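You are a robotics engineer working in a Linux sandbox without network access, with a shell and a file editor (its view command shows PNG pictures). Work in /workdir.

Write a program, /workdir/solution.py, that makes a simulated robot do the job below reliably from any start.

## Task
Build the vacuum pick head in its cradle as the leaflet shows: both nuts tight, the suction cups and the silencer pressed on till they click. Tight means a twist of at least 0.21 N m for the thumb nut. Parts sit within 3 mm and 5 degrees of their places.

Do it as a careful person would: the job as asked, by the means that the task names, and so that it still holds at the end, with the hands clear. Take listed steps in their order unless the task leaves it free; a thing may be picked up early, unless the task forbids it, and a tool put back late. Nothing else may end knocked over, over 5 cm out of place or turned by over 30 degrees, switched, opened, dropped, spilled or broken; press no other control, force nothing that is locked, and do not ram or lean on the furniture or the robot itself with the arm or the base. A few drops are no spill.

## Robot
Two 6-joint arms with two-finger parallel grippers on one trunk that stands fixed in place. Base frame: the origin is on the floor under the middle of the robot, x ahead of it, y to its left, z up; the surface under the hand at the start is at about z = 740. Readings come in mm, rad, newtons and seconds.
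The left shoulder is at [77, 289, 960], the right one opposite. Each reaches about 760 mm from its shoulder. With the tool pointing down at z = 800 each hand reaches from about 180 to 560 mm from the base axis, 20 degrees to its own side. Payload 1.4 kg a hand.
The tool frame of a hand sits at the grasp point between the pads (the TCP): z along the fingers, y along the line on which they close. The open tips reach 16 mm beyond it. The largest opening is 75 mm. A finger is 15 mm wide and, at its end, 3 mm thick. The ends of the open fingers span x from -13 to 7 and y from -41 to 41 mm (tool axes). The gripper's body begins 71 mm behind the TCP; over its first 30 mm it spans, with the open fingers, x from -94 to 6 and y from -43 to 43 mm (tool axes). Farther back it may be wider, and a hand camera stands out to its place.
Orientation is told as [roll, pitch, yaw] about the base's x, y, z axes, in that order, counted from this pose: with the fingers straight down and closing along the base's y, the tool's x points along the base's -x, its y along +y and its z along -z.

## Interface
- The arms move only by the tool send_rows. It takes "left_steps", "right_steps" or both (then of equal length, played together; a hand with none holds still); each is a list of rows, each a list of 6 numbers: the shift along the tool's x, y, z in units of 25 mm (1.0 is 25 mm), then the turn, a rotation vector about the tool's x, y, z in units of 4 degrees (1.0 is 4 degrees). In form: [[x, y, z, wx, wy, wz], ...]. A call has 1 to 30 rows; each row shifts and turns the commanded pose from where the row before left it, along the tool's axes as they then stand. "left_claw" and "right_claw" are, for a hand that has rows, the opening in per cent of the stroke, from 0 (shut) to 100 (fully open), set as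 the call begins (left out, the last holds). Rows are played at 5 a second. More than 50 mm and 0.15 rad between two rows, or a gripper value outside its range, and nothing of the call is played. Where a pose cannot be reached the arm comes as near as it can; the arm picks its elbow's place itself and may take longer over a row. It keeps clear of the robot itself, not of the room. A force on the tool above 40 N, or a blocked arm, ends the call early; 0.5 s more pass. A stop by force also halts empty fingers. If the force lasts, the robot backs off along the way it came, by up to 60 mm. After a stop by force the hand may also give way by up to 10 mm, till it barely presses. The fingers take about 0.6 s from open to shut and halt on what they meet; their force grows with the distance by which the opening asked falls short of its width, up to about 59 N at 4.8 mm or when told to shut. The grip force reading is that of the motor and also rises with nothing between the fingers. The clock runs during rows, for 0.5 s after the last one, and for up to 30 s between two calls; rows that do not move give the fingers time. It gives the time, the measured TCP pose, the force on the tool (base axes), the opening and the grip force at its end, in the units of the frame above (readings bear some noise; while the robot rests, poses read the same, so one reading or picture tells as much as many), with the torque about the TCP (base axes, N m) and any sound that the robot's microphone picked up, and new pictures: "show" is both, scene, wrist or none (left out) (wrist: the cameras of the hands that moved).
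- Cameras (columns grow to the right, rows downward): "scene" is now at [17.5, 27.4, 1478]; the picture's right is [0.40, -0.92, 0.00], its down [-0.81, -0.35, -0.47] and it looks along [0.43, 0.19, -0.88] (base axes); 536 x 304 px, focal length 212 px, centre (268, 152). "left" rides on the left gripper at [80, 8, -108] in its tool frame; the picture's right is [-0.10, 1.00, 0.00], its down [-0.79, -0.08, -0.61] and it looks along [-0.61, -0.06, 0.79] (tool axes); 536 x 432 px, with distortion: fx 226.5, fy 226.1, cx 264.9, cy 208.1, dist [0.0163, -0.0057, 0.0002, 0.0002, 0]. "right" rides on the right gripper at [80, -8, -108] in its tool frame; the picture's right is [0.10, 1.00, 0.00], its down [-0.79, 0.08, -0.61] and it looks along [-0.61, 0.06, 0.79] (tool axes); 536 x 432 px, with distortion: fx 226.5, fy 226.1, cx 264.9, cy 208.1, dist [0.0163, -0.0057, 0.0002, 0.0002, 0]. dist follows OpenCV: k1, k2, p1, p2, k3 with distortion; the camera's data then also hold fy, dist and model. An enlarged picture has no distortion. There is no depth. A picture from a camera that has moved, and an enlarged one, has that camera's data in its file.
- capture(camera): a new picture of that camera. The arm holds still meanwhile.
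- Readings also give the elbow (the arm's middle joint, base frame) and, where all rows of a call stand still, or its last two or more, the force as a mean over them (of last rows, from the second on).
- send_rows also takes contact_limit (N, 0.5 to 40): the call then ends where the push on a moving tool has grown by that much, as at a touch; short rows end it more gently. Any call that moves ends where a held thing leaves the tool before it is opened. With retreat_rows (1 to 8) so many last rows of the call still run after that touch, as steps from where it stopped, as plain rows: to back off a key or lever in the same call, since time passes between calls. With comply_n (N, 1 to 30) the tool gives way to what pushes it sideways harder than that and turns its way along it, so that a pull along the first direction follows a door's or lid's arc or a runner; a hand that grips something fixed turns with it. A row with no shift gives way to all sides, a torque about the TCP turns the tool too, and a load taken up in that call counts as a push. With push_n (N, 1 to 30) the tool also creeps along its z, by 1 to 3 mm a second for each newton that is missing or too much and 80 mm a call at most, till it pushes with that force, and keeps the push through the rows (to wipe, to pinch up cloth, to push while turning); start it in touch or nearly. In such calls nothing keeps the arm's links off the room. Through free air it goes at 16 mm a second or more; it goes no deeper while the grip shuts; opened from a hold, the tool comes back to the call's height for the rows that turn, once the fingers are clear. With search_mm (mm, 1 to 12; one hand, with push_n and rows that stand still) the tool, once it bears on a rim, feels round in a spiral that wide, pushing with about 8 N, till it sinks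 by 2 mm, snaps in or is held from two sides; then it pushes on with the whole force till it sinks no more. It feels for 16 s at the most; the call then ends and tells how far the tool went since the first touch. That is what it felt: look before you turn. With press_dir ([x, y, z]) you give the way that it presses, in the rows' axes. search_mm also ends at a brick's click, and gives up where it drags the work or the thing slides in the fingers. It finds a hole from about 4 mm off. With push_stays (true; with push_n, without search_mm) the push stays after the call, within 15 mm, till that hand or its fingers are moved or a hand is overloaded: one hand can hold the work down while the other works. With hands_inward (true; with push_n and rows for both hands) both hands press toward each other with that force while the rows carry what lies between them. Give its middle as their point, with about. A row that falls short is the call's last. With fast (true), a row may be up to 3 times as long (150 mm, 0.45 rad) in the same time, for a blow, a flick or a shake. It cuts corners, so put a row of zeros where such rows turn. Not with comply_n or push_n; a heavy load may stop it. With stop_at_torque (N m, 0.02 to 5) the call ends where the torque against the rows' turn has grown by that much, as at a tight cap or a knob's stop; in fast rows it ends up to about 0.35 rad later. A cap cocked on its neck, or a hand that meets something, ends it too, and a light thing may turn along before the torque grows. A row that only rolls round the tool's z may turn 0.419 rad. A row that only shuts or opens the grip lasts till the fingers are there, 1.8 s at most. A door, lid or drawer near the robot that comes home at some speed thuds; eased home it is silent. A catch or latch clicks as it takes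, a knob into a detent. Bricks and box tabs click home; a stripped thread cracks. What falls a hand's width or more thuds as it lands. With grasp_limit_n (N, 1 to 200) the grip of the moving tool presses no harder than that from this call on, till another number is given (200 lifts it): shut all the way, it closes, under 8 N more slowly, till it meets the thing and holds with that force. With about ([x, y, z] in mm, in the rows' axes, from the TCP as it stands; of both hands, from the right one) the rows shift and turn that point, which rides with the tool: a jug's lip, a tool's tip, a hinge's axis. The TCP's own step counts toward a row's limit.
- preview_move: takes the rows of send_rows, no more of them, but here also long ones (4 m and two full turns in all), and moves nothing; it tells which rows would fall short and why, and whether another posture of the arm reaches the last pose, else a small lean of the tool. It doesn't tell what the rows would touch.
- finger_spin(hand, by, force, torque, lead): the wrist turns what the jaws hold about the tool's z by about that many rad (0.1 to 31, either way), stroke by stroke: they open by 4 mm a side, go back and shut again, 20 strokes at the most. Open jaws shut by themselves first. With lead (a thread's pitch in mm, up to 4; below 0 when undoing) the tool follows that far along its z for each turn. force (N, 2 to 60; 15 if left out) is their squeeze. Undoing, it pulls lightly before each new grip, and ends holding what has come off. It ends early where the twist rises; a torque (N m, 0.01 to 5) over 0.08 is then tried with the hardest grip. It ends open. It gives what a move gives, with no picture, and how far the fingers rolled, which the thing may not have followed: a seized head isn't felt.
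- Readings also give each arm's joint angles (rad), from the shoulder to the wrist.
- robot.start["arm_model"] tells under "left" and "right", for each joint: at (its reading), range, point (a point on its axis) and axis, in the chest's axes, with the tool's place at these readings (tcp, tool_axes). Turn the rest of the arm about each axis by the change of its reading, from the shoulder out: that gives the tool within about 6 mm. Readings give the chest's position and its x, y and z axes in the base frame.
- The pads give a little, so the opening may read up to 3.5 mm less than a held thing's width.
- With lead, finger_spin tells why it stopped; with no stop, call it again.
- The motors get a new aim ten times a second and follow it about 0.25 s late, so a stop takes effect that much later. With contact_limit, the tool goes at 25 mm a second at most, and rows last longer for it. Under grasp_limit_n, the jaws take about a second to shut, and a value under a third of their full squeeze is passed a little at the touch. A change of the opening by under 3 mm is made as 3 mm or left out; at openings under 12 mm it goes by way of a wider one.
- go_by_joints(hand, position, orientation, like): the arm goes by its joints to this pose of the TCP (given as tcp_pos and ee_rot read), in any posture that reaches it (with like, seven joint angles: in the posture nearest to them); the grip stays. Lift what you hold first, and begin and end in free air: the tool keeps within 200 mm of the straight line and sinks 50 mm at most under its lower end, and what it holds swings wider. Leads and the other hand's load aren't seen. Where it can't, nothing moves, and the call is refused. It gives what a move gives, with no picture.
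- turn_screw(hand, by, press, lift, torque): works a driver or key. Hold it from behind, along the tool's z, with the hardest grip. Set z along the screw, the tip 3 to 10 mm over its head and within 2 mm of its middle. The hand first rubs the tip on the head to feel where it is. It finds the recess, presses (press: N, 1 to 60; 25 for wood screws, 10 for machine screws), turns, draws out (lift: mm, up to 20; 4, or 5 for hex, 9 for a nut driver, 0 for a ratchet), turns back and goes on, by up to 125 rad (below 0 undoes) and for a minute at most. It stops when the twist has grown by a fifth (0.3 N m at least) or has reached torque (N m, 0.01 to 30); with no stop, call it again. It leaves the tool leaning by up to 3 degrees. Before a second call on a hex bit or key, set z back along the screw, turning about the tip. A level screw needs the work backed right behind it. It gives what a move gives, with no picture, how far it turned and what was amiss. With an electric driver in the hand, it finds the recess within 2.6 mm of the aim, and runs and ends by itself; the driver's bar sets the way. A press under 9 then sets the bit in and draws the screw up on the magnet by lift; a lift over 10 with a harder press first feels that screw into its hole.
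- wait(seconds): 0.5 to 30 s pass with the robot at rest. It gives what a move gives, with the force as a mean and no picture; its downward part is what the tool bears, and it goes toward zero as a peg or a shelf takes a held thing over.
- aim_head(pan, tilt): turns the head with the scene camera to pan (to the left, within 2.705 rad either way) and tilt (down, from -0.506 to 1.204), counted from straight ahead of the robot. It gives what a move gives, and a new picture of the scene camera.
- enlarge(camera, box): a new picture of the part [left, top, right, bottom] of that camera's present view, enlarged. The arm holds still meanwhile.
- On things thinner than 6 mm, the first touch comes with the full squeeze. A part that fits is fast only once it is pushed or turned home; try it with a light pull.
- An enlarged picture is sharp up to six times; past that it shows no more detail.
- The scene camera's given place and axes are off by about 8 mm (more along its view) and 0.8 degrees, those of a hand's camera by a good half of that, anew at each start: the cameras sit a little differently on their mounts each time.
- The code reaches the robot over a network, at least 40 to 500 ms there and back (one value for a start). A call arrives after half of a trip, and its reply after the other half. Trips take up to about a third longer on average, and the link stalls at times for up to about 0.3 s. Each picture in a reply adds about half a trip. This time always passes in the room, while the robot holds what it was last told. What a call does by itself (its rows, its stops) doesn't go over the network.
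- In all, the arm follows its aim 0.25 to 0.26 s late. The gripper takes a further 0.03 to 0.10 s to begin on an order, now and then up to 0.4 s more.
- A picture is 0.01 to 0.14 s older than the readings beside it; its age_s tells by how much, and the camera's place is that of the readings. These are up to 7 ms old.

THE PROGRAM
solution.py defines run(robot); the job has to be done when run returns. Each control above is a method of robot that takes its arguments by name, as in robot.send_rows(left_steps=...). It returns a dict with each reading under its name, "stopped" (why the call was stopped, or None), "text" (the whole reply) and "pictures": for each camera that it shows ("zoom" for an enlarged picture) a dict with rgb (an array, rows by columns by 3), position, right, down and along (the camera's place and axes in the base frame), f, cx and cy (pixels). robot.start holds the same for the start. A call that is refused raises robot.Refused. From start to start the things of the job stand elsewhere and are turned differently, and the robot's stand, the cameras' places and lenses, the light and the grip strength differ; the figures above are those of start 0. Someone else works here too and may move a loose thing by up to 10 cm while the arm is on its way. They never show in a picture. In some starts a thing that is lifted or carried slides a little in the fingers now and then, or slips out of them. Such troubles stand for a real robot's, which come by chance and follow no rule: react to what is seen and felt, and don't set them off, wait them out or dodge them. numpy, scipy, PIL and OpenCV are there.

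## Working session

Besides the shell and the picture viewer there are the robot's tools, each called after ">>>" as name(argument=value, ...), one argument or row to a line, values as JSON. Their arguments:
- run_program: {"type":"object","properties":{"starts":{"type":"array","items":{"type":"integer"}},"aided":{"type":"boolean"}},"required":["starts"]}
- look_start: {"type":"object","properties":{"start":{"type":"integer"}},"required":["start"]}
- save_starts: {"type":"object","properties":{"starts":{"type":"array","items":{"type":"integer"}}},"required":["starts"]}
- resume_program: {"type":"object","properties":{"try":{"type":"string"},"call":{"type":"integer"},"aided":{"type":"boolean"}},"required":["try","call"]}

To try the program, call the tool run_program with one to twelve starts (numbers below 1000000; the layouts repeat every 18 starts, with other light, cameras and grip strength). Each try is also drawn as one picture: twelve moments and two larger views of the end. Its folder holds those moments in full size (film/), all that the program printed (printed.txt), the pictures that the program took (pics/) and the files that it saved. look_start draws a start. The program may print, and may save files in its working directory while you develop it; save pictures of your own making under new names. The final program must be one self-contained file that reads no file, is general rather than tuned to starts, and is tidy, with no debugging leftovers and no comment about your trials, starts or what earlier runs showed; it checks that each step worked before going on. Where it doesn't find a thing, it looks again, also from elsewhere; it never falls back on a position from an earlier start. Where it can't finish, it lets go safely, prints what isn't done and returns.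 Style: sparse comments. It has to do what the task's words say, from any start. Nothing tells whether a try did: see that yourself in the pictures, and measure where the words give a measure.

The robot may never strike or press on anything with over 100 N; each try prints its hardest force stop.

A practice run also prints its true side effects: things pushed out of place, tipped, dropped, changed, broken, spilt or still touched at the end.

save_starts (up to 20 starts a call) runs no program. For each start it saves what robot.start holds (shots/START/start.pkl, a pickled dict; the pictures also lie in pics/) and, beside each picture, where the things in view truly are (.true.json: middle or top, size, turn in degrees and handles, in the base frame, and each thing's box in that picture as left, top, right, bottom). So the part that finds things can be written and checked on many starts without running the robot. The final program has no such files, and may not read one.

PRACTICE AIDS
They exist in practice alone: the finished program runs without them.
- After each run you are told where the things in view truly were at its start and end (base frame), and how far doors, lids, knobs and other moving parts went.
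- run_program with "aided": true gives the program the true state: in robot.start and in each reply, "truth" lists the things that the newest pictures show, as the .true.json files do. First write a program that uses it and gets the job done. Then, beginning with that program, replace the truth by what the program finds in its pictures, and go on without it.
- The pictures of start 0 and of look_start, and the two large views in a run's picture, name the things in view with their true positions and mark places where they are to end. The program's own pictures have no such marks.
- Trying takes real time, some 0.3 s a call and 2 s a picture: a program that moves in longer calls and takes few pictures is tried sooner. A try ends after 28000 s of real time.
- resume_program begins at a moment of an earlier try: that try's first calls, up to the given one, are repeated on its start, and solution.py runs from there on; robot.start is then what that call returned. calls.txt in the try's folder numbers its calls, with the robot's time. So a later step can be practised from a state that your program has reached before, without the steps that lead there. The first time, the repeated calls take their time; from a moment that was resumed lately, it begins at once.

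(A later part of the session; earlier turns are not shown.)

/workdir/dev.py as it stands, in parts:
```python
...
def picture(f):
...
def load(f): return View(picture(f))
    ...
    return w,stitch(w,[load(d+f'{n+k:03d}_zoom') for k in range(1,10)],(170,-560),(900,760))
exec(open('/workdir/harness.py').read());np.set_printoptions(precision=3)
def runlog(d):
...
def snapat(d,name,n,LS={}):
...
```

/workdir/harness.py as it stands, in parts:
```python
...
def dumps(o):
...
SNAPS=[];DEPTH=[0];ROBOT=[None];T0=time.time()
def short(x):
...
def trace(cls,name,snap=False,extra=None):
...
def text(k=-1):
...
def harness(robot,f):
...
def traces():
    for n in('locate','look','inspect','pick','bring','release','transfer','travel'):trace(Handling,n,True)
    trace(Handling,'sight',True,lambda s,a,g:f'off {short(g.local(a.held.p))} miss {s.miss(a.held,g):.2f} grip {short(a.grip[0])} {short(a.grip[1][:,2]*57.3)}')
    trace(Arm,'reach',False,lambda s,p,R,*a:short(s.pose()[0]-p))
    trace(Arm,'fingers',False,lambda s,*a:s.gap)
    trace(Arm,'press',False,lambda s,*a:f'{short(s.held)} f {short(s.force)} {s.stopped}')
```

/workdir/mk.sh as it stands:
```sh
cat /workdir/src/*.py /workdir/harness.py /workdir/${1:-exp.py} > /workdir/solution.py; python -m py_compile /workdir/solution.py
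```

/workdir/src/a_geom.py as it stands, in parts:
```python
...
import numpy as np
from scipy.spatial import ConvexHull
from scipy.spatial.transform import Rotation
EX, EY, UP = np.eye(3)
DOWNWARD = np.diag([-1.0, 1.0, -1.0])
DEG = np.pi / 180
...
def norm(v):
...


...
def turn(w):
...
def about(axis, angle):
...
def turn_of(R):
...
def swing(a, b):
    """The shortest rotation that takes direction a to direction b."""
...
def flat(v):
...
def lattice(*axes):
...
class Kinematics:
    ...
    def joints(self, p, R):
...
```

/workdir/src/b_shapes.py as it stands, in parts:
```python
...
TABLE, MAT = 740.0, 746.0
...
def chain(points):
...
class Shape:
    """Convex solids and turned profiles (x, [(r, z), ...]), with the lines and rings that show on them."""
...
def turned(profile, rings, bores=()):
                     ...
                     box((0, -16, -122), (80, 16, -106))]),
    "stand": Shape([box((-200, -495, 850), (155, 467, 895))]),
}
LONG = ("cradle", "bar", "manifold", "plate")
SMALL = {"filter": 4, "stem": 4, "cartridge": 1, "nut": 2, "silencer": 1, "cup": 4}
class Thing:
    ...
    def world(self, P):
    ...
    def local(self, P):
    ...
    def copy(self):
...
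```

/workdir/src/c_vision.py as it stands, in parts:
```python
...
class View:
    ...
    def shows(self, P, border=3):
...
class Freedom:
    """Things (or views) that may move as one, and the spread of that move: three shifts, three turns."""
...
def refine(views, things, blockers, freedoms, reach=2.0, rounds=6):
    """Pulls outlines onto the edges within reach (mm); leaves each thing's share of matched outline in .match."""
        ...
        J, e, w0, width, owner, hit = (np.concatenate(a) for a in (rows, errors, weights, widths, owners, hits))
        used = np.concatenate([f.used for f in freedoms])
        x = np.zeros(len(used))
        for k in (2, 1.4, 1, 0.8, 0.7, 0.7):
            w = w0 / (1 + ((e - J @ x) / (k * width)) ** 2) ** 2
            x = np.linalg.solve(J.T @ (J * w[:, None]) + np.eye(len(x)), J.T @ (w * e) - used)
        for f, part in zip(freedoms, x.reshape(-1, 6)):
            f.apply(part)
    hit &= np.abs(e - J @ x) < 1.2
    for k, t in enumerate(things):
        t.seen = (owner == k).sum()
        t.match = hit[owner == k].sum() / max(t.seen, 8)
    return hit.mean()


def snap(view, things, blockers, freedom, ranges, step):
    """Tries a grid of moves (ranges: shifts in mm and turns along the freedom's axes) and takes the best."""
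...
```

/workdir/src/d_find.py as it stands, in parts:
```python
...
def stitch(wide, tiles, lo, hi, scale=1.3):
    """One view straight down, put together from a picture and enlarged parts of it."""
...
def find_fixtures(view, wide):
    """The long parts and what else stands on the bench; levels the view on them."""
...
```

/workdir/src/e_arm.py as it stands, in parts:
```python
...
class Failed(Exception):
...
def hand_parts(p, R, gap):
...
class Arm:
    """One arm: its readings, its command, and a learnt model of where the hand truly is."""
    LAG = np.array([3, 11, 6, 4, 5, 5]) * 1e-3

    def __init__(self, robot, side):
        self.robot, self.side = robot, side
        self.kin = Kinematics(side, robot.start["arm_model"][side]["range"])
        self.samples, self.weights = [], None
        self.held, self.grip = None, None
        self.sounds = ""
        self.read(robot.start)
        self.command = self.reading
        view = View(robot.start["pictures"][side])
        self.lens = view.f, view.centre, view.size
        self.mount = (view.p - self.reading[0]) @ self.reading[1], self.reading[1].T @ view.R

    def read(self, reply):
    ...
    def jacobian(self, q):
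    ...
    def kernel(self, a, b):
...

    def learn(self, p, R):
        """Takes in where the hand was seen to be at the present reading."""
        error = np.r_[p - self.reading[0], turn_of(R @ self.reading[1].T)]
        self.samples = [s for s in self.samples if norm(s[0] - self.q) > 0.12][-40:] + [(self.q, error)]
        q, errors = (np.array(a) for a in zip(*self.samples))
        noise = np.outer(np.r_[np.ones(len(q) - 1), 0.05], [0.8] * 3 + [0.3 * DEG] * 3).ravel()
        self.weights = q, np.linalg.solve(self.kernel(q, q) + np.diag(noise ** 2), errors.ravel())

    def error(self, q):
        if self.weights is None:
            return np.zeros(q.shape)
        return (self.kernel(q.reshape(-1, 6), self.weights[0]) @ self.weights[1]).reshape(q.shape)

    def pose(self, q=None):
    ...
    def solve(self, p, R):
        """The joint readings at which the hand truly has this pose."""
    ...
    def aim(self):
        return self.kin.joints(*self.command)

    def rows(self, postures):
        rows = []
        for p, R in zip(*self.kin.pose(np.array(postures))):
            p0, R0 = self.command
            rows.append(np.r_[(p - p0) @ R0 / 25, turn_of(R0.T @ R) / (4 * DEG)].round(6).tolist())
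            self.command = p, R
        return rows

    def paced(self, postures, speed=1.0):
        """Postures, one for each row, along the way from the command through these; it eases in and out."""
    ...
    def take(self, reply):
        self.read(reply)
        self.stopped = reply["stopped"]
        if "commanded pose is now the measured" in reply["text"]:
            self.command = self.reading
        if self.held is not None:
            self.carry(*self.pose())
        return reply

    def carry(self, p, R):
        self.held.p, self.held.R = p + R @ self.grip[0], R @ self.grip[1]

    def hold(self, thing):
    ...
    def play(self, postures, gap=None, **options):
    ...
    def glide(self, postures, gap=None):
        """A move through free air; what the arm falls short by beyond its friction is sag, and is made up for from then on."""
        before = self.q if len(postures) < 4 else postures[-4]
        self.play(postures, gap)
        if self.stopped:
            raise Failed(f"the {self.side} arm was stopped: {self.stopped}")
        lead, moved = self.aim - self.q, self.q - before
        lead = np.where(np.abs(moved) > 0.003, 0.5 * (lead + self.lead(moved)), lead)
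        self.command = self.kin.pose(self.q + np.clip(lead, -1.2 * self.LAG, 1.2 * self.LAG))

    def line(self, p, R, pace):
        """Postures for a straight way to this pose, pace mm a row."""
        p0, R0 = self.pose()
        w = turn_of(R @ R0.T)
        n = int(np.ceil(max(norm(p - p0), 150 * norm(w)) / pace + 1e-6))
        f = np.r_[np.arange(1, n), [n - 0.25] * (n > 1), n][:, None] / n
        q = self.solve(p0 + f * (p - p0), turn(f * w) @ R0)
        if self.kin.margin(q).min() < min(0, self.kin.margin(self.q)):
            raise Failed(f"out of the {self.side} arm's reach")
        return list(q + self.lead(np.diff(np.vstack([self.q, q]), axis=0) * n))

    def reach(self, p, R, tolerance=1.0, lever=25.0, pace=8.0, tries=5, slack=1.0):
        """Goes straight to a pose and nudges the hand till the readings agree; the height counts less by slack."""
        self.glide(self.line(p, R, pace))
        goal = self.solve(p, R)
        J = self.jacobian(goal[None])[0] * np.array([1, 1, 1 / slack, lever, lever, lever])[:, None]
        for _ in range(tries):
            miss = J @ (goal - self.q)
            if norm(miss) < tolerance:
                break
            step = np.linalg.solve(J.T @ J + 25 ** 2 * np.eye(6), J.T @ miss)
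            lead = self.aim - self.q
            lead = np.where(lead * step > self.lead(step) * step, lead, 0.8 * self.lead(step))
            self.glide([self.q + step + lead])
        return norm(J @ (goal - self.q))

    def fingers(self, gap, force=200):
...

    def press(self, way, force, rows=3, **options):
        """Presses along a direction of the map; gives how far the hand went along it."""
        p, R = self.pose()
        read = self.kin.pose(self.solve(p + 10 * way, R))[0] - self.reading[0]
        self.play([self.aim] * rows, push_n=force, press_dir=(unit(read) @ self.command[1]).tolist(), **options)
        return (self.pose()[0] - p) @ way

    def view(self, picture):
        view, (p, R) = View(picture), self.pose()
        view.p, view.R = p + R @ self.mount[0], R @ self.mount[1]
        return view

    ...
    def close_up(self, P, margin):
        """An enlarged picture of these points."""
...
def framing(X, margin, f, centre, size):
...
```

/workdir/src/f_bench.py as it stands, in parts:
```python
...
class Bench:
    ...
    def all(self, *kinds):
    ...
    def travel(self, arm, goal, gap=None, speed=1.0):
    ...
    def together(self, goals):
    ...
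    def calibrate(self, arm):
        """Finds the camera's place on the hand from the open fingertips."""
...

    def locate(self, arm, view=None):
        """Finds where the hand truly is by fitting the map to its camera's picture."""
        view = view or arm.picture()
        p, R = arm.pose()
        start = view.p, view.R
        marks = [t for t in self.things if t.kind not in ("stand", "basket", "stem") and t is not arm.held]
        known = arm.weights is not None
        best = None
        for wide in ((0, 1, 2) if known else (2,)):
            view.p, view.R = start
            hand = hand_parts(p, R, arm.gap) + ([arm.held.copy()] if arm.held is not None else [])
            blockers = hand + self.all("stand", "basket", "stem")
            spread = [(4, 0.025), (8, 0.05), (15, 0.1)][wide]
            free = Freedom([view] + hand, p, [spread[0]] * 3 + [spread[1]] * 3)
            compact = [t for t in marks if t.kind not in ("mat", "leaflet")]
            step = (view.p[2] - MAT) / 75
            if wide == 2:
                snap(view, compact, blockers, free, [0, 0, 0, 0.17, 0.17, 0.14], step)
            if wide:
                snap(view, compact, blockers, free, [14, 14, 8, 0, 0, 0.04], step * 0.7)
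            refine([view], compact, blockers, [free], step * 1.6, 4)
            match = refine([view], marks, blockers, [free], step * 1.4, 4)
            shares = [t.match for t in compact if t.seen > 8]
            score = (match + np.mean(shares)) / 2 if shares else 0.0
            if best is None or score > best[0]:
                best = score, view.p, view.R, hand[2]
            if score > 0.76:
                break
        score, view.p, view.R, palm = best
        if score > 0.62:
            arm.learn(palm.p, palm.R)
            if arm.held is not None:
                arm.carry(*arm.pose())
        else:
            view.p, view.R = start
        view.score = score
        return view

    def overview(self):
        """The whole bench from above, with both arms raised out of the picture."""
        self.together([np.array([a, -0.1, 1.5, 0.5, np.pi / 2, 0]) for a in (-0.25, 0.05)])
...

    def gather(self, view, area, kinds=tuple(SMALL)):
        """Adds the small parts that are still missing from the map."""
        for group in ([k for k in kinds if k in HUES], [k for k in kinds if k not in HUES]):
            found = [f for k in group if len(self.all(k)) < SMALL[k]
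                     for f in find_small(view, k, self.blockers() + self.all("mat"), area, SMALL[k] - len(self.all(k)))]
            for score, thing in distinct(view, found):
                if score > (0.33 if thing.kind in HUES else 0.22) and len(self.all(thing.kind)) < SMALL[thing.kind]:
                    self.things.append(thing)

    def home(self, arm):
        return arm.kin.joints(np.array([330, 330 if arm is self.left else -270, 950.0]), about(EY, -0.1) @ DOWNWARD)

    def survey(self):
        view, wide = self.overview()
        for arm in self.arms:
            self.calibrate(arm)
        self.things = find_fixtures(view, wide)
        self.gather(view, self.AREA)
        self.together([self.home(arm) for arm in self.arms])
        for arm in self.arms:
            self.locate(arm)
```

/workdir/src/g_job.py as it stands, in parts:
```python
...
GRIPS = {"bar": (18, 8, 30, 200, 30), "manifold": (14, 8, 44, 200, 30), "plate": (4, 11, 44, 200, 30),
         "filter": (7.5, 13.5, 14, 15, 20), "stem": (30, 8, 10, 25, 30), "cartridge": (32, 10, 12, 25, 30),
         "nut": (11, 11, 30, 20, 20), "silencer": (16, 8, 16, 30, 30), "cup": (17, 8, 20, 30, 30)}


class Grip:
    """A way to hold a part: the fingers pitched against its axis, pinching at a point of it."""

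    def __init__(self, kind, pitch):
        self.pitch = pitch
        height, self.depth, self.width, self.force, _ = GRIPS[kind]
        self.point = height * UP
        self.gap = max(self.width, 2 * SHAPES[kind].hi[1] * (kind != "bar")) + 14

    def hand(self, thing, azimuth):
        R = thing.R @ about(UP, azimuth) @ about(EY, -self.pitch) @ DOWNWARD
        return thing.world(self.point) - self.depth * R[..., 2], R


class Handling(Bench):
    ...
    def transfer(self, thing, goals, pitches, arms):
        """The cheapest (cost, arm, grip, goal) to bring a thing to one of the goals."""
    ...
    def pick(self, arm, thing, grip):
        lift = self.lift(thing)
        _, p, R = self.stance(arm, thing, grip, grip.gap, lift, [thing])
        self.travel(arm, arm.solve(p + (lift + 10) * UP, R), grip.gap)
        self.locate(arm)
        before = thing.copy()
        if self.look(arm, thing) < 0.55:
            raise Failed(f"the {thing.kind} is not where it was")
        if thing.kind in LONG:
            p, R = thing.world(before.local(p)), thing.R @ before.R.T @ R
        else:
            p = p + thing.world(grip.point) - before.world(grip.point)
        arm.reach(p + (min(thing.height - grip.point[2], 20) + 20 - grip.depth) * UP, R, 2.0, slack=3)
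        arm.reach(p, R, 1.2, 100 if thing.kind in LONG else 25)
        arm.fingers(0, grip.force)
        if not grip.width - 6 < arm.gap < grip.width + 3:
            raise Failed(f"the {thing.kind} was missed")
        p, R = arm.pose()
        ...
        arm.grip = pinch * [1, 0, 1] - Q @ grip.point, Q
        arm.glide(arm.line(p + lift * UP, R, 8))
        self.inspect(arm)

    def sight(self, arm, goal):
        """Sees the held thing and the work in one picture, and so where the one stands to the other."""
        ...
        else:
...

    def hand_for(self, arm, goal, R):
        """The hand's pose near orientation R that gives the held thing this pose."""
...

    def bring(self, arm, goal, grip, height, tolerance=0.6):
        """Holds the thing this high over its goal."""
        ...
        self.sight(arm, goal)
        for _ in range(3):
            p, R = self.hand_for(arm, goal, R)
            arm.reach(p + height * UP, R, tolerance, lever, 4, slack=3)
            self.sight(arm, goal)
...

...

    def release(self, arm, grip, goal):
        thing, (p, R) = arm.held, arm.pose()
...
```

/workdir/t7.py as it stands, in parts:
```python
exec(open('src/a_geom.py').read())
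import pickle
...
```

>>> run_program(
  starts=[1,19],
  aided=true,
)

```text
start 1: the program ran to its end; ended at 86 s after 50 calls; force stops 0; side effects: none; picture: runs/015_start1/film.png
truly, at the start (base frame, mm): build cradle middle [434.0, 72.0, 764.0], turned 15.0 degrees; carrier bar middle [450.0, 305.0, 782.0], turned 0.0 degrees; vacuum manifold middle [423.0, 385.0, 758.0], turned -178.0 degrees; clamp plate middle [450.0, 455.0, 759.0], turned 0.0 degrees; bronze filter middle [360.0, -199.0, 751.0], turned 73.0 degrees; cup stem middle [685.0, -152.0, 764.0], turned -174.0 degrees; bronze filter middle [322.0, -215.0, 751.0], turned 163.0 degrees; cup stem middle [604.0, -98.0, 770.0], turned -120.0 degrees; bronze filter middle [342.0, -282.0, 751.0], turned -73.0 degrees; cup stem middle [597.0, -59.0, 770.0], turned 46.0 degrees; bronze filter middle [390.0, -146.0, 751.0], turned 33.0 degrees; cup stem middle [313.0, -250.0, 770.0], turned -61.0 degrees; venturi cartridge middle [531.0, -270.0, 769.0], turned 125.0 degrees; suction cup middle [321.0, -77.0, 758.0], turned 147.0 degrees; suction cup middle [440.0, -149.0, 758.0], turned 117.0 degrees; suction cup middle [471.0, -64.0, 758.0], turned -1.0 degrees
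truly, at the end (base frame, mm): build cradle middle [434.0, 72.0, 764.0], turned 15.0 degrees; carrier bar middle [450.0, 305.0, 782.0], turned 0.0 degrees; vacuum manifold middle [423.0, 385.0, 758.0], turned -178.0 degrees; clamp plate middle [450.0, 455.0, 759.0], turned 0.0 degrees; bronze filter middle [360.0, -199.0, 751.0], turned 73.0 degrees; cup stem middle [685.0, -152.0, 764.0], turned -174.0 degrees; bronze filter middle [322.0, -215.0, 751.0], turned 163.0 degrees; cup stem middle [604.0, -98.0, 770.0], turned -120.0 degrees; bronze filter middle [342.0, -282.0, 751.0], turned -73.0 degrees; cup stem middle [597.0, -59.0, 770.0], turned 46.0 degrees; bronze filter middle [390.0, -146.0, 751.0], turned 33.0 degrees; cup stem middle [313.0, -250.0, 770.0], turned -61.0 degrees; venturi cartridge middle [531.0, -270.0, 769.0], turned 125.0 degrees; suction cup middle [321.0, -77.0, 758.0], turned 147.0 degrees; suction cup middle [440.0, -149.0, 758.0], turned 117.0 degrees; suction cup middle [471.0, -64.0, 758.0], turned -1.0 degrees

start 19: the program ran to its end; ended at 77 s after 50 calls; force stops 0; side effects: none; picture: runs/015_start19/film.png
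truly, at the start (base frame, mm): build cradle middle [434.0, 72.0, 764.0], turned 15.0 degrees; carrier bar middle [450.0, 305.0, 782.0], turned 0.0 degrees; vacuum manifold middle [423.0, 385.0, 758.0], turned -178.0 degrees; clamp plate middle [450.0, 455.0, 759.0], turned 0.0 degrees; bronze filter middle [360.0, -199.0, 751.0], turned 73.0 degrees; cup stem middle [685.0, -152.0, 764.0], turned -174.0 degrees; bronze filter middle [322.0, -215.0, 751.0], turned 163.0 degrees; cup stem middle [604.0, -98.0, 770.0], turned -120.0 degrees; bronze filter middle [342.0, -282.0, 751.0], turned -73.0 degrees; cup stem middle [597.0, -59.0, 770.0], turned 46.0 degrees; bronze filter middle [390.0, -146.0, 751.0], turned 33.0 degrees; cup stem middle [313.0, -250.0, 770.0], turned -61.0 degrees; venturi cartridge middle [531.0, -270.0, 769.0], turned 125.0 degrees; suction cup middle [321.0, -77.0, 758.0], turned 147.0 degrees; suction cup middle [440.0, -149.0, 758.0], turned 117.0 degrees; suction cup middle [471.0, -64.0, 758.0], turned -1.0 degrees
truly, at the end (base frame, mm): build cradle middle [434.0, 72.0, 764.0], turned 15.0 degrees; carrier bar middle [450.0, 305.0, 782.0], turned 0.0 degrees; vacuum manifold middle [423.0, 385.0, 758.0], turned -178.0 degrees; clamp plate middle [450.0, 455.0, 759.0], turned 0.0 degrees; bronze filter middle [360.0, -199.0, 751.0], turned 73.0 degrees; cup stem middle [685.0, -152.0, 764.0], turned -174.0 degrees; bronze filter middle [322.0, -215.0, 751.0], turned 163.0 degrees; cup stem middle [604.0, -98.0, 770.0], turned -120.0 degrees; bronze filter middle [342.0, -282.0, 751.0], turned -73.0 degrees; cup stem middle [597.0, -59.0, 770.0], turned 46.0 degrees; bronze filter middle [390.0, -146.0, 751.0], turned 33.0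 degrees; cup stem middle [313.0, -250.0, 770.0], turned -61.0 degrees; venturi cartridge middle [531.0, -270.0, 769.0], turned 125.0 degrees; suction cup middle [321.0, -77.0, 758.0], turned 147.0 degrees; suction cup middle [440.0, -149.0, 758.0], turned 117.0 degrees; suction cup middle [471.0, -64.0, 758.0], turned -1.0 degrees
```

```bash
cd /workdir; cut -c1-200 runs/015_start1/printed.txt | head -26; cat > t23.py <<'E'
from dev import *
st=pickle.load(open(f'shots/1/start.pkl','rb'))
class Rb:start=st
a=Arm(Rb,'left')
for s in (1,19):
    D=pickle.load(open(f'runs/015_start{s}/k.pkl','rb'));X=np.array([d[0]-d[1] for d in D]);Y=np.array([-a.jacobian(d[1][None])[0][:3].T@d[2]/1000 for d in D])
    print([np.polyfit(X[:,j],Y[:,j],1).round(2).tolist() for j in range(6)],[float(np.corrcoef(X[:,j],Y[:,j])[0,1].round(2)) for j in range(6)])
    M=np.array([np.r_[d[2]/1000,d[3]] for d in D]);Y=np.array([-a.jacobian(d[1][None])[0].T@m for d,m in zip(D,M)])
    print([np.polyfit(X[:,j],Y[:,j],1).round(2).tolist() for j in range(6)],[float(np.corrcoef(X[:,j],Y[:,j])[0,1].round(2)) for j in range(6)])
E
python t23.py
```

```text
[0, 0, -5] [ 2.16 -0.35  4.38] [0.01, 0.08, 0.0] [ 2.  0. -2.  3.  3.  2.] [444.1 213.  761.7] None
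[0, 0, -10] [ 0.4  -0.12  8.79] [0.0, 0.0, -0.04] [ 2.  1. -1.  2.  3.  2.] [443.8 213.2 761.1] None
[0, 0, -18] [-0.7  -0.08 15.73] [0.02, 0.01, 0.01] [ 1.  4. -1.  2.  4.  1.] [443.5 214.  760.2] None
[0, 0, -26] [ 2.31 -0.43 23.14] [0.02, 0.03, -0.02] [-0.  9. -5.  7.  3. -0.] [442.9 214.2 759.2] None
[5, 0, -24] [-0.81 -0.38 19.5 ] [-0.05, 0.13, 0.01] [-1.  8. -7.  7.  6.  1.] [444.1 214.8 760. ] None
[-5, 0, -24] [ 5.28 -0.53 22.72] [0.07, 0.06, 0.01] [ 3. 10. -1. 12.  1.  1.] [439.8 213.3 758.4] None
[0, 0, -24] [ 2.57 -0.79 21.64] [-0.02, 0.1, 0.01] [ 1.  7. -4.  7.  3.  1.] [442.8 213.6 759.6] None
[0, 5, -24] [ 2.18 -5.03 21.3 ] [-0.05, 0.04, 0.03] [-3.  9. -4.  8.  8. -1.] [442.6 216.1 758.9] None
[0, -5, -24] [ 2.62  3.99 21.28] [0.05, 0.05, 0.0] [  6.  10. -10.  12.  -6.   2.] [442.4 210.2 759.7] None
[0, 0, -24] [ 1.2  -0.12 21.21] [0.03, 0.03, -0.02] [  1.  11. -10.  13.   2.   1.] [442.8 213.6 759.5] None
[0, 0, -14] [ 2.98 -0.82 13.27] [-0.01, 0.07, -0.01] [ 1.  7. -8. 10.  1.  1.] [443.6 213.4 760.7] None
[0, 0, -5] [ 0.93 -0.25  5.24] [-0.03, 0.02, 0.0] [ 2.  4. -8. 11.  1.  2.] [443.9 212.8 761.7] None
[0, 0, -5] [-1.91  0.36  5.6 ] [-0.05, -0.05, 0.0] [ 3. -1. -0.  2.  3.  1.] [442.2 213.5 761.4] None
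[0, 0, -10] [-2.03  0.26  9.38] [-0.01, -0.05, 0.01] [0. 1. 0. 3. 3. 0.] [441.9 214.5 760.8] None
[0, 0, -18] [-1.06  0.2  17.44] [-0.03, -0.01, 0.03] [ 2.  3.  2.  2.  6. -0.] [441.3 214.6 759.8] None
[0, 0, -26] [-1.66  0.02 24.47] [-0.07, -0.06, 0.03] [ 1.  5.  2.  3.  8. -1.] [440.4 215.1 758.8] None
[5, 0, -24] [-3.3   0.2  20.33] [-0.13, -0.03, -0.04] [-1.  6. -3.  5.  8.  4.] [442.1 215.6 759.5] None
[-5, 0, -24] [ 3.26 -0.19 24.8 ] [-0.01, -0.06, 0.04] [ 3.  2. 13.  2.  4. -1.] [436.3 214.2 757.7] None
[0, 0, -24] [-1.4   0.04 22.91] [-0.11, 0.01, 0.03] [ 0.  7. -2.  6.  6.  0.] [441.  215.1 759.1] None
[0, 5, -24] [ 0.26 -3.87 22.66] [-0.21, 0.0, -0.01] [-3.  6.  2.  7. 10.  2.] [439.6 217.3 758.2] None
[0, -5, -24] [ 1.    4.66 22.57] [-0.02, -0.08, 0.03] [ 5.  6. -2.  7.  1.  1.] [440.4 212.6 759.3] None
[0, 0, -24] [-0.64 -0.29 22.35] [-0.04, -0.01, 0.01] [ 1.  6. -2.  7.  5.  1.] [440.9 214.8 759.2] None
[0, 0, -14] [-1.07  0.24 13.45] [-0.04, -0.04, -0.02] [-0.  4. -3.  5.  2. -0.] [441.8 214.6 760.2] None
[0, 0, -5] [-2.64  0.42  5.56] [-0.07, -0.06, -0.01] [ 2.  1. -2.  5.  0.  2.] [442.1 213.3 761.2] None
real 247 cpu 1
                                                                                                                                                                                                        
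[[84.65, 0.09], [79.17, 0.0], [81.05, -0.4], [8.85, -0.09], [9.35, 0.02], [8.3, 0.02]] [0.99, 0.99, 0.96, 0.62, 0.99, 0.84]
[[84.95, 0.09], [79.0, 0.01], [80.73, -0.39], [10.16, -0.07], [10.21, 0.02], [9.48, 0.02]] [0.99, 0.99, 0.96, 0.7, 1.0, 0.86]
[[80.96, 0.08], [79.72, -0.16], [71.1, 0.05], [13.78, -0.06], [9.1, 0.02], [8.29, 0.0]] [0.96, 0.99, 0.88, 0.65, 0.99, 0.76]
[[81.9, 0.08], [79.8, -0.16], [70.81, 0.07], [14.61, -0.04], [9.93, 0.04], [9.92, 0.0]] [0.96, 0.99, 0.89, 0.71, 0.99, 0.81]
```

```bash
cd /workdir
python - <<'E'
s=open('src/c_vision.py').read()
s=s.replace('''    hit &= np.abs(e - J @ x) < 1.2
''','''    doubt = np.linalg.inv(J.T @ (J * w[:, None]) / 6 + np.eye(len(x)))
    for k, f in enumerate(freedoms):
        f.doubt = f.basis @ doubt[6 * k:6 * k + 6, 6 * k:6 * k + 6] @ f.basis.T
    hit &= np.abs(e - J @ x) < 1.2
''')
open('src/c_vision.py','w').write(s)
s=open('src/b_shapes.py').read()
s=s.replace('''    "stand": Shape(''','''    "limb": turned([(42, -35), (42, 295)], ()),
    "wrist": turned([(48, -40), (48, 120)], ()),
    "stand": Shape(''')
open('src/b_shapes.py','w').write(s)
s=open('src/e_arm.py').read()
a=s.index('    def learn(');b=s.index('    def error(')
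s=s[:a]+'''    def learn(self, palm, doubt):
        """Takes in where the hand was seen to be at the present reading."""
        error = np.r_[palm.p - self.reading[0], turn_of(palm.R @ self.reading[1].T)]
        self.samples = [s for s in self.samples if norm(s[0] - self.q) > 0.12][-40:] + [(self.q, error, doubt)]
        q, errors, doubts = (np.array(a) for a in zip(*self.samples))
        doubts[:-1] += np.diag([0.8] * 3 + [0.3 * DEG] * 3) ** 2
        self.weights = q, np.linalg.solve(self.kernel(q, q) + block_diag(*doubts), errors.ravel())
        self.carry()

'''+s[b:]
a=s.index('    def press(');b=s.index('    def view(self, picture)')
s=s[:a]+'''    def strain(self, q, force):
        """How far the command has to lie from these postures for the tool to press with this force."""
        return force @ self.jacobian(np.atleast_2d(q))[:, :3] / self.STIFFNESS

    def bearing(self, q, forces):
        """Postures that press straight down from q, one for each force."""
        return list(q + np.outer(forces, self.strain(q, -UP)))

    def limbs(self):
        q1, q2, q3, q4 = self.q[:4]
        out = about(UP, -q1) @ EX * self.kin.mirror
        p, parts = self.kin.base + self.kin.SHOULDER * out + self.error(self.q)[:3], []
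        for kind, length, a in (("limb", self.kin.UPPER, q2), ("limb", self.kin.FORE, q2 + q3 + self.kin.KINK),
                                ("wrist", self.kin.LINK, q2 + q3 + q4)):
            way = np.sin(a) * out + np.cos(a) * UP
            parts.append(Thing(kind, p, swing(UP, way)))
            p = p + length * way
        return parts + [Thing("camera", *self.pose())]

'''+s[b:]
s=s.replace('''    LAG = np.array([3, 11, 6, 4, 5, 5]) * 1e-3
''','''    LAG = np.array([3, 11, 6, 4, 5, 5]) * 1e-3
    STIFFNESS = np.array([80, 80, 80, 10, 10, 10]) * 1e3
''')
s=s.replace('''        self.held, self.grip = None, None
''','''        self.held, self.grip, self.load = None, None, 0.0
''')
s=s.replace('''        return self.kin.joints(*self.command)
''','''        return self.kin.joints(*self.command) - self.strain(self.q, self.load * UP)[0]
''')
s=s.replace("zip(*self.kin.pose(np.array(postures)))","zip(*self.kin.pose(postures + self.strain(postures, self.load * UP)))")
s=s.replace("self.command = self.kin.pose(self.q + np.clip(lead, -1.2 * self.LAG, 1.2 * self.LAG))","lead = np.clip(lead, -1.2 * self.LAG, 1.2 * self.LAG)\n        self.command = self.kin.pose(self.q + lead + self.strain(self.q, self.load * UP)[0])")
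s=s.replace('''        if self.held is not None:
            self.carry(*self.pose())
        return reply

    def carry(self, p, R):
        self.held.p, self.held.R = p + R @ self.grip[0], R @ self.grip[1]
''','''        self.carry()
        return reply

    def carry(self):
        if self.held is not None:
            p, R = self.pose()
            self.held.p, self.held.R = p + R @ self.grip[0], R @ self.grip[1]
''')
s=s.replace('''        f = np.r_[np.arange(1, n), [n - 0.25] * (n > 1), n][:, None] / n
        q = self.solve(p0 + f * (p - p0), turn(f * w) @ R0)
''','''        f = np.r_[np.arange(1, n), [n - 0.25] * (n > 1), n][:, None] / n
        early = np.minimum(1, 2 * f) if p[2] < p0[2] else f
        q = self.solve(p0 + (f * UP + early * (1 - UP)) * (p - p0), turn(early * w) @ R0)
''').replace('''        return list(q + self.lead(np.diff(np.vstack([self.q, q]), axis=0) * n))
''','''        lead, postures = np.clip(self.aim - self.q, -self.LAG, self.LAG), []
        for a, b in chain([self.q, *q]):
            lead = np.clip(lead + 2 * self.lead(b - a), -self.LAG, self.LAG)
            postures.append(b + lead)
        return postures
''').replace('"""Postures for a straight way to this pose, pace mm a row."""','"""Postures for a short way to this pose, pace mm a row; going down, it lines up first."""')
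open('src/e_arm.py','w').write(s)
s=open('src/a_geom.py').read()
s=s.replace("from scipy.spatial import ConvexHull","from scipy.linalg import block_diag\nfrom scipy.spatial import ConvexHull")
open('src/a_geom.py','w').write(s)

s=open('src/f_bench.py').read()
a=s.index('    def locate(');b=s.index('    def gather(')
s=s[:a]+'''    def locate(self, arm, view=None):
        """Finds where the hand truly is by fitting the map to its camera's picture."""
        view = view or arm.picture()
        palm, rng = Thing("palm", *arm.pose()), np.random.default_rng(0)
        step = (view.p[2] - MAT) / 75
        best = 0.0, palm, None
        for wide in range(0 if arm.samples else 2, 3 if arm.samples else 9):
            p, R = palm.p + (wide > 2) * flat(rng.normal(0, 14, 3)), palm.R
            view.p, view.R = p + R @ arm.mount[0], R @ arm.mount[1]
            hand = hand_parts(p, R, arm.gap) + ([arm.held.copy()] if arm.held is not None else [])
            blockers = hand + self.all("stand", "basket")
            marks = [t.copy() for t in self.things if t not in blockers and t is not arm.held
                     and (t.kind not in SMALL or view.shows(t.p, -40))]
            compact = [t for t in marks if t.kind != "leaflet"]
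            shift, twist = [(4, 0.025), (8, 0.05), (15, 0.1)][min(wide, 2)]
            free = Freedom([view] + hand, p, [shift] * 3 + [twist] * 3)
            if wide > 1:
                snap(view, compact, blockers, free, [0, 0, 0, 0.17, 0.17, 0.14], step * 1.3)
            if wide:
                snap(view, compact, blockers, free, [14, 14, 8, 0, 0, 0.04], step * 0.8)
            refine([view], compact, blockers, [free], step * 2.2, 5)
            slack = [Freedom([t], t.p, [4, 4, 2, 0.02, 0.01, 0.02] if t.kind == "leaflet" else [1, 1, 0.4, 0.002, 0.002, 0.004])
                     for t in marks if not any(t.p @ t.p == b.p @ b.p for b in self.built)]
            refine([view], marks, blockers, [free] + slack, step * 1.4, 4)
            seen = np.minimum([t.seen for t in marks], 80)
            score = seen @ [t.match for t in marks] / (seen.sum() + 10)
            if score > best[0]:
                best = score, hand[2], free.doubt
            if score > 0.8:
                break
        if best[0] > 0.68:
            arm.learn(*best[1:])
        p, R = arm.pose()
        view.p, view.R, view.score = p + R @ arm.mount[0], R @ arm.mount[1], best[0]
        return view

    def from_above(self, P, margin):
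        """An enlarged picture of these points by the scene camera."""
        head = self.head
        box_ = framing((P - head.p) @ head.R, margin, head.f, head.centre, head.size)
        view = View(self.robot.enlarge(camera="scene", box=box_)["pictures"]["zoom"])
        view.p, view.R = head.p, head.R
        return view

    def overview(self):
        """The whole bench from above."""
        tiles = [self.from_above(P + lattice([-95, 95], [-185, 185], [0]), 4) for P in lattice([285, 480, 675], [-225, 145, 515], [MAT])]
        return stitch(self.head, tiles, (170, -560), (900, 760))

'''+s[b:]
a=s.index('    def home(')
s=s[:a]+'''    def parked(self, arm):
        return np.array([-0.25 if arm is self.left else 0.05, -0.1, 1.5, 0.5, np.pi / 2, 0])

    def park(self, arm):
        if norm(arm.q - self.parked(arm)) > 0.2:
            self.travel(arm, self.parked(arm))

    def use(self, arm):
        """Gets the other arm out of the way, and this one its bearings."""
        self.park(self.right if arm is self.left else self.left)
        anchor = self.all("cradle" if arm is self.left else "rack")[0].p
        for back in (0, 60, -60):
            if not arm.samples:
                p = np.array([np.clip(anchor[0] - 100, 300, 380) - back / 2, anchor[1] + 50 + back, 930])
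                self.travel(arm, arm.kin.joints(p, about(EY, -0.1) @ DOWNWARD))
                self.locate(arm)
        if not arm.samples:
            raise Failed(f"the {arm.side} hand did not find its bearings")

    def survey(self):
        self.together([self.parked(arm) for arm in self.arms])
        self.head = View(self.robot.aim_head(pan=0.0, tilt=1.1)["pictures"]["scene"])
        for arm in self.arms:
            self.calibrate(arm)
        view = self.overview()
        self.things = find_fixtures(view, self.head)
        self.gather(view, self.AREA)
'''
open('src/f_bench.py','w').write(s)

s=open('src/g_job.py').read()
a=s.index('    def sight(');b=s.index('    def hand_for(')
s=s[:a]+'''    def sight(self, arm, goal, first=False):
        """Sees the held thing together with the work, and so where the one stands to the other."""
        thing, (p, R) = arm.held, arm.pose()
        hand = hand_parts(p, R, arm.gap)
        slip = Freedom([thing], p + 10 * R[:, 2], [1.5, 0.5, 1.5, 0.01, 0.08, 0.01], R)
        if thing.kind in LONG:
            views = [arm.close_up(thing.world(lattice([-140, 70], [-45, 45], [-30, 20])), 5),
                     self.from_above(np.vstack([t.world(t.shape.corners) for t in (thing, self.built[0])]), 4)]
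            free = Freedom([views[0], thing] + hand, p, [5, 5, 2, 0.006, 0.006, 0.01], goal.R)
            freedoms = [free, slip, Freedom(views[1:], goal.p, [2, 2, 6, 0.002, 0.002, 0.004])]
            blockers = hand + arm.limbs() + self.all("stand")
            if first:
                snap(views[1], [thing], blockers, free, [12, 0, 0, 0, 0, 0], 0.7)
        else:
            views = [arm.close_up(np.vstack([thing.world(thing.shape.corners), goal.p]), 16)]
            free = Freedom([views[0], thing] + hand, p, [1.5, 1.5, 1.0, 0.003, 0.003, 0.005])
            freedoms, blockers = [free, slip], hand
        seen = refine(views, self.built + [thing], blockers, freedoms, 2.0, 6)
        arm.grip = hand[2].local(thing.p), hand[2].R.T @ thing.R
        if seen > 0.5:
            arm.learn(hand[2], free.doubt)
        arm.carry()
        return thing.match, seen

'''+s[b:]
s=s.replace('''        self.locate(arm)
        self.sight(arm, goal)
''','''        self.locate(arm)
        self.sight(arm, goal, True)
''').replace("for _ in range(3):\n            p, R = self.hand_for","for _ in range(2):\n            p, R = self.hand_for").replace("arm.reach(p + height * UP, R, tolerance, lever, 4, slack=3)","arm.reach(p + height * UP, R, tolerance, lever, 4, 2, slack=4)").replace("tolerance=0.6","tolerance=1.0")
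s=s.replace('''        lift = self.lift(thing)
        _, p, R''','''        self.use(arm)
        lift = self.lift(thing)
        _, p, R''').replace('''        arm.glide(arm.line(p + lift * UP, R, 8))
        self.inspect''','''        arm.load = WEIGHTS.get(thing.kind, 0.0)
        arm.glide(arm.line(p + lift * UP, R, 10))
        self.inspect''').replace('''class Grip:''','''WEIGHTS = {"bar": 3.0, "manifold": 3.5, "plate": 1.5}


class Grip:''').replace('''30, 30)}


WEIGHTS''','''30, 30)}
WEIGHTS''')
a=s.index('    def release(')
s=s[:a]+'''    def insert(self, arm, goal, R, depth, force=5.0, within=1.2):
        """Feeds the held thing down by this depth to its goal; lifts it and lines it up anew if it lands on a rim."""
        thing, misses, stalls = arm.held, 0, 0
        while misses < 6 and stalls < 5:
            p, R = self.hand_for(arm, goal, R)
            before = thing.p[2] - goal.p[2]
            way = arm.line(p + max(-1, depth - 3 if before > depth - 2 else before - (2 if stalls else 10)) * UP, R, 3)
            push = force + 2.5 * stalls
            way += arm.bearing(way[-1], [push / 2, push])
            if stalls:
                p, S = arm.kin.pose(way[-1])
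                rock = np.array([[1, 0, 0], [0, 1, 0], [-1, 0, 0], [0, -1, 0]] * 2 + [[0, 0, 0]]) * (1 + stalls) * DEG
                way += list(arm.kin.joints(p, turn(rock) @ S))
            arm.play(way)
            left = thing.p[2] - goal.p[2]
            print('   fed', short(goal.local(thing.p)), short(thing), short(arm.force), [l for l in text().split('\\n') if 'sound' in l or 'click' in l])
            if left > depth - 2 and left > within:
                misses += 1
                arm.play(arm.bearing(arm.q, [push / 2, 0]) + arm.line(arm.pose()[0] + 5 * UP, R, 3))
                self.sight(arm, goal)
            elif left < within or before - left < 2:
                self.sight(arm, goal)
                if thing.p[2] - goal.p[2] < within:
                    return True
                stalls += 1
            else:
                stalls = 0
        return False

    def release(self, arm, grip, goal):
        thing, (p, R) = arm.held, arm.pose()
        arm.held, arm.load = None, 0.0
        arm.play(arm.paced([arm.q], 0.5))
        arm.fingers(grip.width + 9)
        thing.p, thing.R = goal.p, goal.R
        arm.glide(arm.line(p + 30 * UP, R, 10))
'''
open('src/g_job.py','w').write(s)
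s=open('harness.py').read()
s=s.replace("    trace(Arm,'press',False,lambda s,*a:f'{short(s.held)} f {short(s.force)} {s.stopped}')\n","").replace("lambda s,a,g:f'off","lambda s,a,g,*_:f'off").replace("'release',","'release','insert',")
open('harness.py','w').write(s)
E
cat > t24.py <<'E'
from dev import *
Arm.load=0
for d in sys.argv[1:]:
  d=glob.glob('runs/'+d.replace('_','_start'))[0];L,S=runlog(d)
  for nm,n,_ in S:
    if nm!='locate':continue
    b,a,k=snapat(d,nm,n);p,R=a[0].pose();t0=time.time();v=b.locate(*a);p1,R1=a[0].pose();print(n,a[0].side,round(v.score,2),(p1-p).round(1),np.degrees(turn_of(R1@R.T)).round(1),a[0].samples and (np.sqrt(np.diag(a[0].samples[-1][-1]))*[1,1,1,57,57,57]).round(1) if v.score>.68 else '',round(time.time()-t0,1))
E
export OMP_NUM_THREADS=1 OPENBLAS_NUM_THREADS=1; sed -i 's/b,a,k=snapat(d,nm,n);/b,a,k=snapat(d,nm,n);a[0].samples=[(*s[:2],s[2] if len(s)>2 else np.eye(6)*1e-6) for s in a[0].samples];/' t24.py; python t24.py 014_0 014_2
```

```text
15 left 0.85 [14.6  1.3  0.6] [-1.1  2.3 -0.6] [0.6 0.7 0.4 0.1 0.1 0.1] 0.3
16 right 0.81 [13.8 -1.6  3. ] [-0.3 -1.4 -2.5] [1.1 0.9 1.4 0.2 0.2 0.1] 0.3
18 left 0.86 [ 4.9 -3.8  3.5] [-0.3 -0.5 -0.2] [0.3 0.3 0.3 0.1 0.1 0.1] 0.4
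29 left 0.83 [3.8 3.5 0.3] [-0.1  0.1  0. ] [0.6 0.2 0.3 0.1 0.2 0.1] 0.5
45 left 0.75 [-0.8  1.  -0.9] [-0.2 -0.3 -0. ] [0.6 0.5 0.4 0.1 0.2 0.1] 0.6
54 left 0.83 [1.4 1.5 0.6] [-0.1 -0.1  0.1] [0.8 0.3 0.6 0.1 0.2 0.1] 0.1
84 left 0.85 [ 9.2  7.6 -3.8] [ 0.8 -0.7  0.2] [0.4 0.5 0.5 0.2 0.2 0.1] 0.5
95 left 0.69 [ 0.9 -0.5  0.3] [ 0.1  0.1 -0.1] [0.3 0.2 0.4 0.1 0.1 0.1] 1.1
109 left 0.82 [ 0.8  6.5 -0.5] [ 0.9 -1.2  0.2] [0.7 0.7 0.7 0.3 0.2 0.1] 0.3
15 left 0.79 [-2.1  5.8  4.6] [-0.3 -8.3  3.2] [0.6 0.8 0.5 0.1 0.2 0.1] 2.3
16 right 0.83 [-8.  -2.2  2.3] [ 0.5 -0.7  0.4] [1.2 1.  1.5 0.2 0.3 0.1] 0.3
18 left 0.83 [ -3.5  -2.7 -11. ] [ 0.7  0.1 -0.3] [0.3 0.3 0.4 0.1 0.2 0.1] 0.4
31 left 0.86 [-11.2  -5.9   1.8] [ 1.3 -1.5  0.3] [0.5 0.9 0.3 0.2 0.3 0.2] 0.4
49 left 0.76 [ 2.5  1.1 -2.8] [ 0.  -0.2 -0.3] [0.4 0.5 0.4 0.1 0.2 0.1] 0.6
64 left 0.89 [ 0.5 -9.1 -0.8] [-0.3 -0.4 -0.2] [1.  1.  0.6 0.3 0.4 0.2] 0.4
84 left 0.61 [0. 0. 0.] [0. 0. 0.]  0.9
92 left 0.62 [0. 0. 0.] [0. 0. 0.]  0.9
122 left 0.8 [ -6.9 -10.8  -1.4] [ 0.1 -0.6  0.2] [0.4 0.6 0.5 0.2 0.2 0.1] 1.0
```

```bash
cd /workdir; cat > exp.py <<'E'
def brief():print('   |',' | '.join(l for l in text().split('\n') if not l.startswith(('right_','chest','head','left_el','left_joint','truth'))))
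def job(robot):
    b=Handling(robot);b.survey();print([short(t) for t in b.things])
    cr=b.all('cradle')[0];b.built=[cr]
    def at(kind,x,z):return Thing(kind,cr.world([x,0,z]),cr.R)
    x=118 if norm(cr.world([118,0,0])-b.left.kin.base)<norm(cr.world([-118,0,0])-b.left.kin.base) else -118
    steps=[(at('bar',0,16),6),(at('manifold',0,38),50),(at('filter',38,58),4),(at('stem',38,50.5),11.5),(at('plate',0,62),37.5),(at('cup',38,90.5),9),(at('nut',x,70),18)]
    for goal,depth in steps:
        SNAPS.append(('step',len(robot.log),dumps((b,goal,depth))))
        pitches=range(-GRIPS[goal.kind][4],GRIPS[goal.kind][4]+1,10) if goal.kind!='nut' else [0]
        (c,arm,grip,_),thing=min(((b.transfer(t,[goal],pitches,[b.left]),t) for t in b.all(goal.kind) if t not in b.built),key=lambda o:o[0][0])
        b.pick(arm,thing,grip);R=b.bring(arm,goal,grip,depth+2.5)
        if goal.kind in('cup','nut'):
            p,R=b.hand_for(arm,goal,R);way=arm.line(p+(depth-4)*UP,R,3);arm.play(way+arm.bearing(way[-1],[2,4]));brief();b.sight(arm,goal)
        if goal.kind=='cup':
            for F in (8,12,16,20,24,28):
                arm.play(arm.bearing(arm.solve(p+3*UP,R),[F-2,F]));print(F,short(goal.local(thing.p)),short(thing));brief()
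            b.sight(arm,goal)
        elif goal.kind=='nut':
            arm.play(arm.bearing(arm.q,[2]))
            for k in range(4):
                arm.take(robot.finger_spin(hand='left',by=6.3 if k==0 else 31,lead=1.25,torque=0.3));brief();arm.held=None
                v=arm.close_up(thing.world(thing.shape.corners),15);f=Freedom([thing],thing.p,[2,2,5,.02,.02,.01]);snap(v,[thing],b.blockers(),f,[3,3,8,0,0,0],1);refine([v],[thing],b.blockers(),[f]);print(short(goal.local(thing.p)),thing.match)
                if arm.stopped:break
            return
        elif not b.insert(arm,goal,R,depth):print('NOT SEATED');return
        if goal.kind=='filter':goal.p[2]-=17.5
        b.release(arm,grip,goal);b.built.append(thing);b.locate(arm)
def run(robot):
    traces();harness(robot,job)
E
sh mk.sh; (sleep 200; top -b -n 1 | head -12 > tmp/top.txt) > /dev/null 2>&1 &
```

```text
(no output)
```

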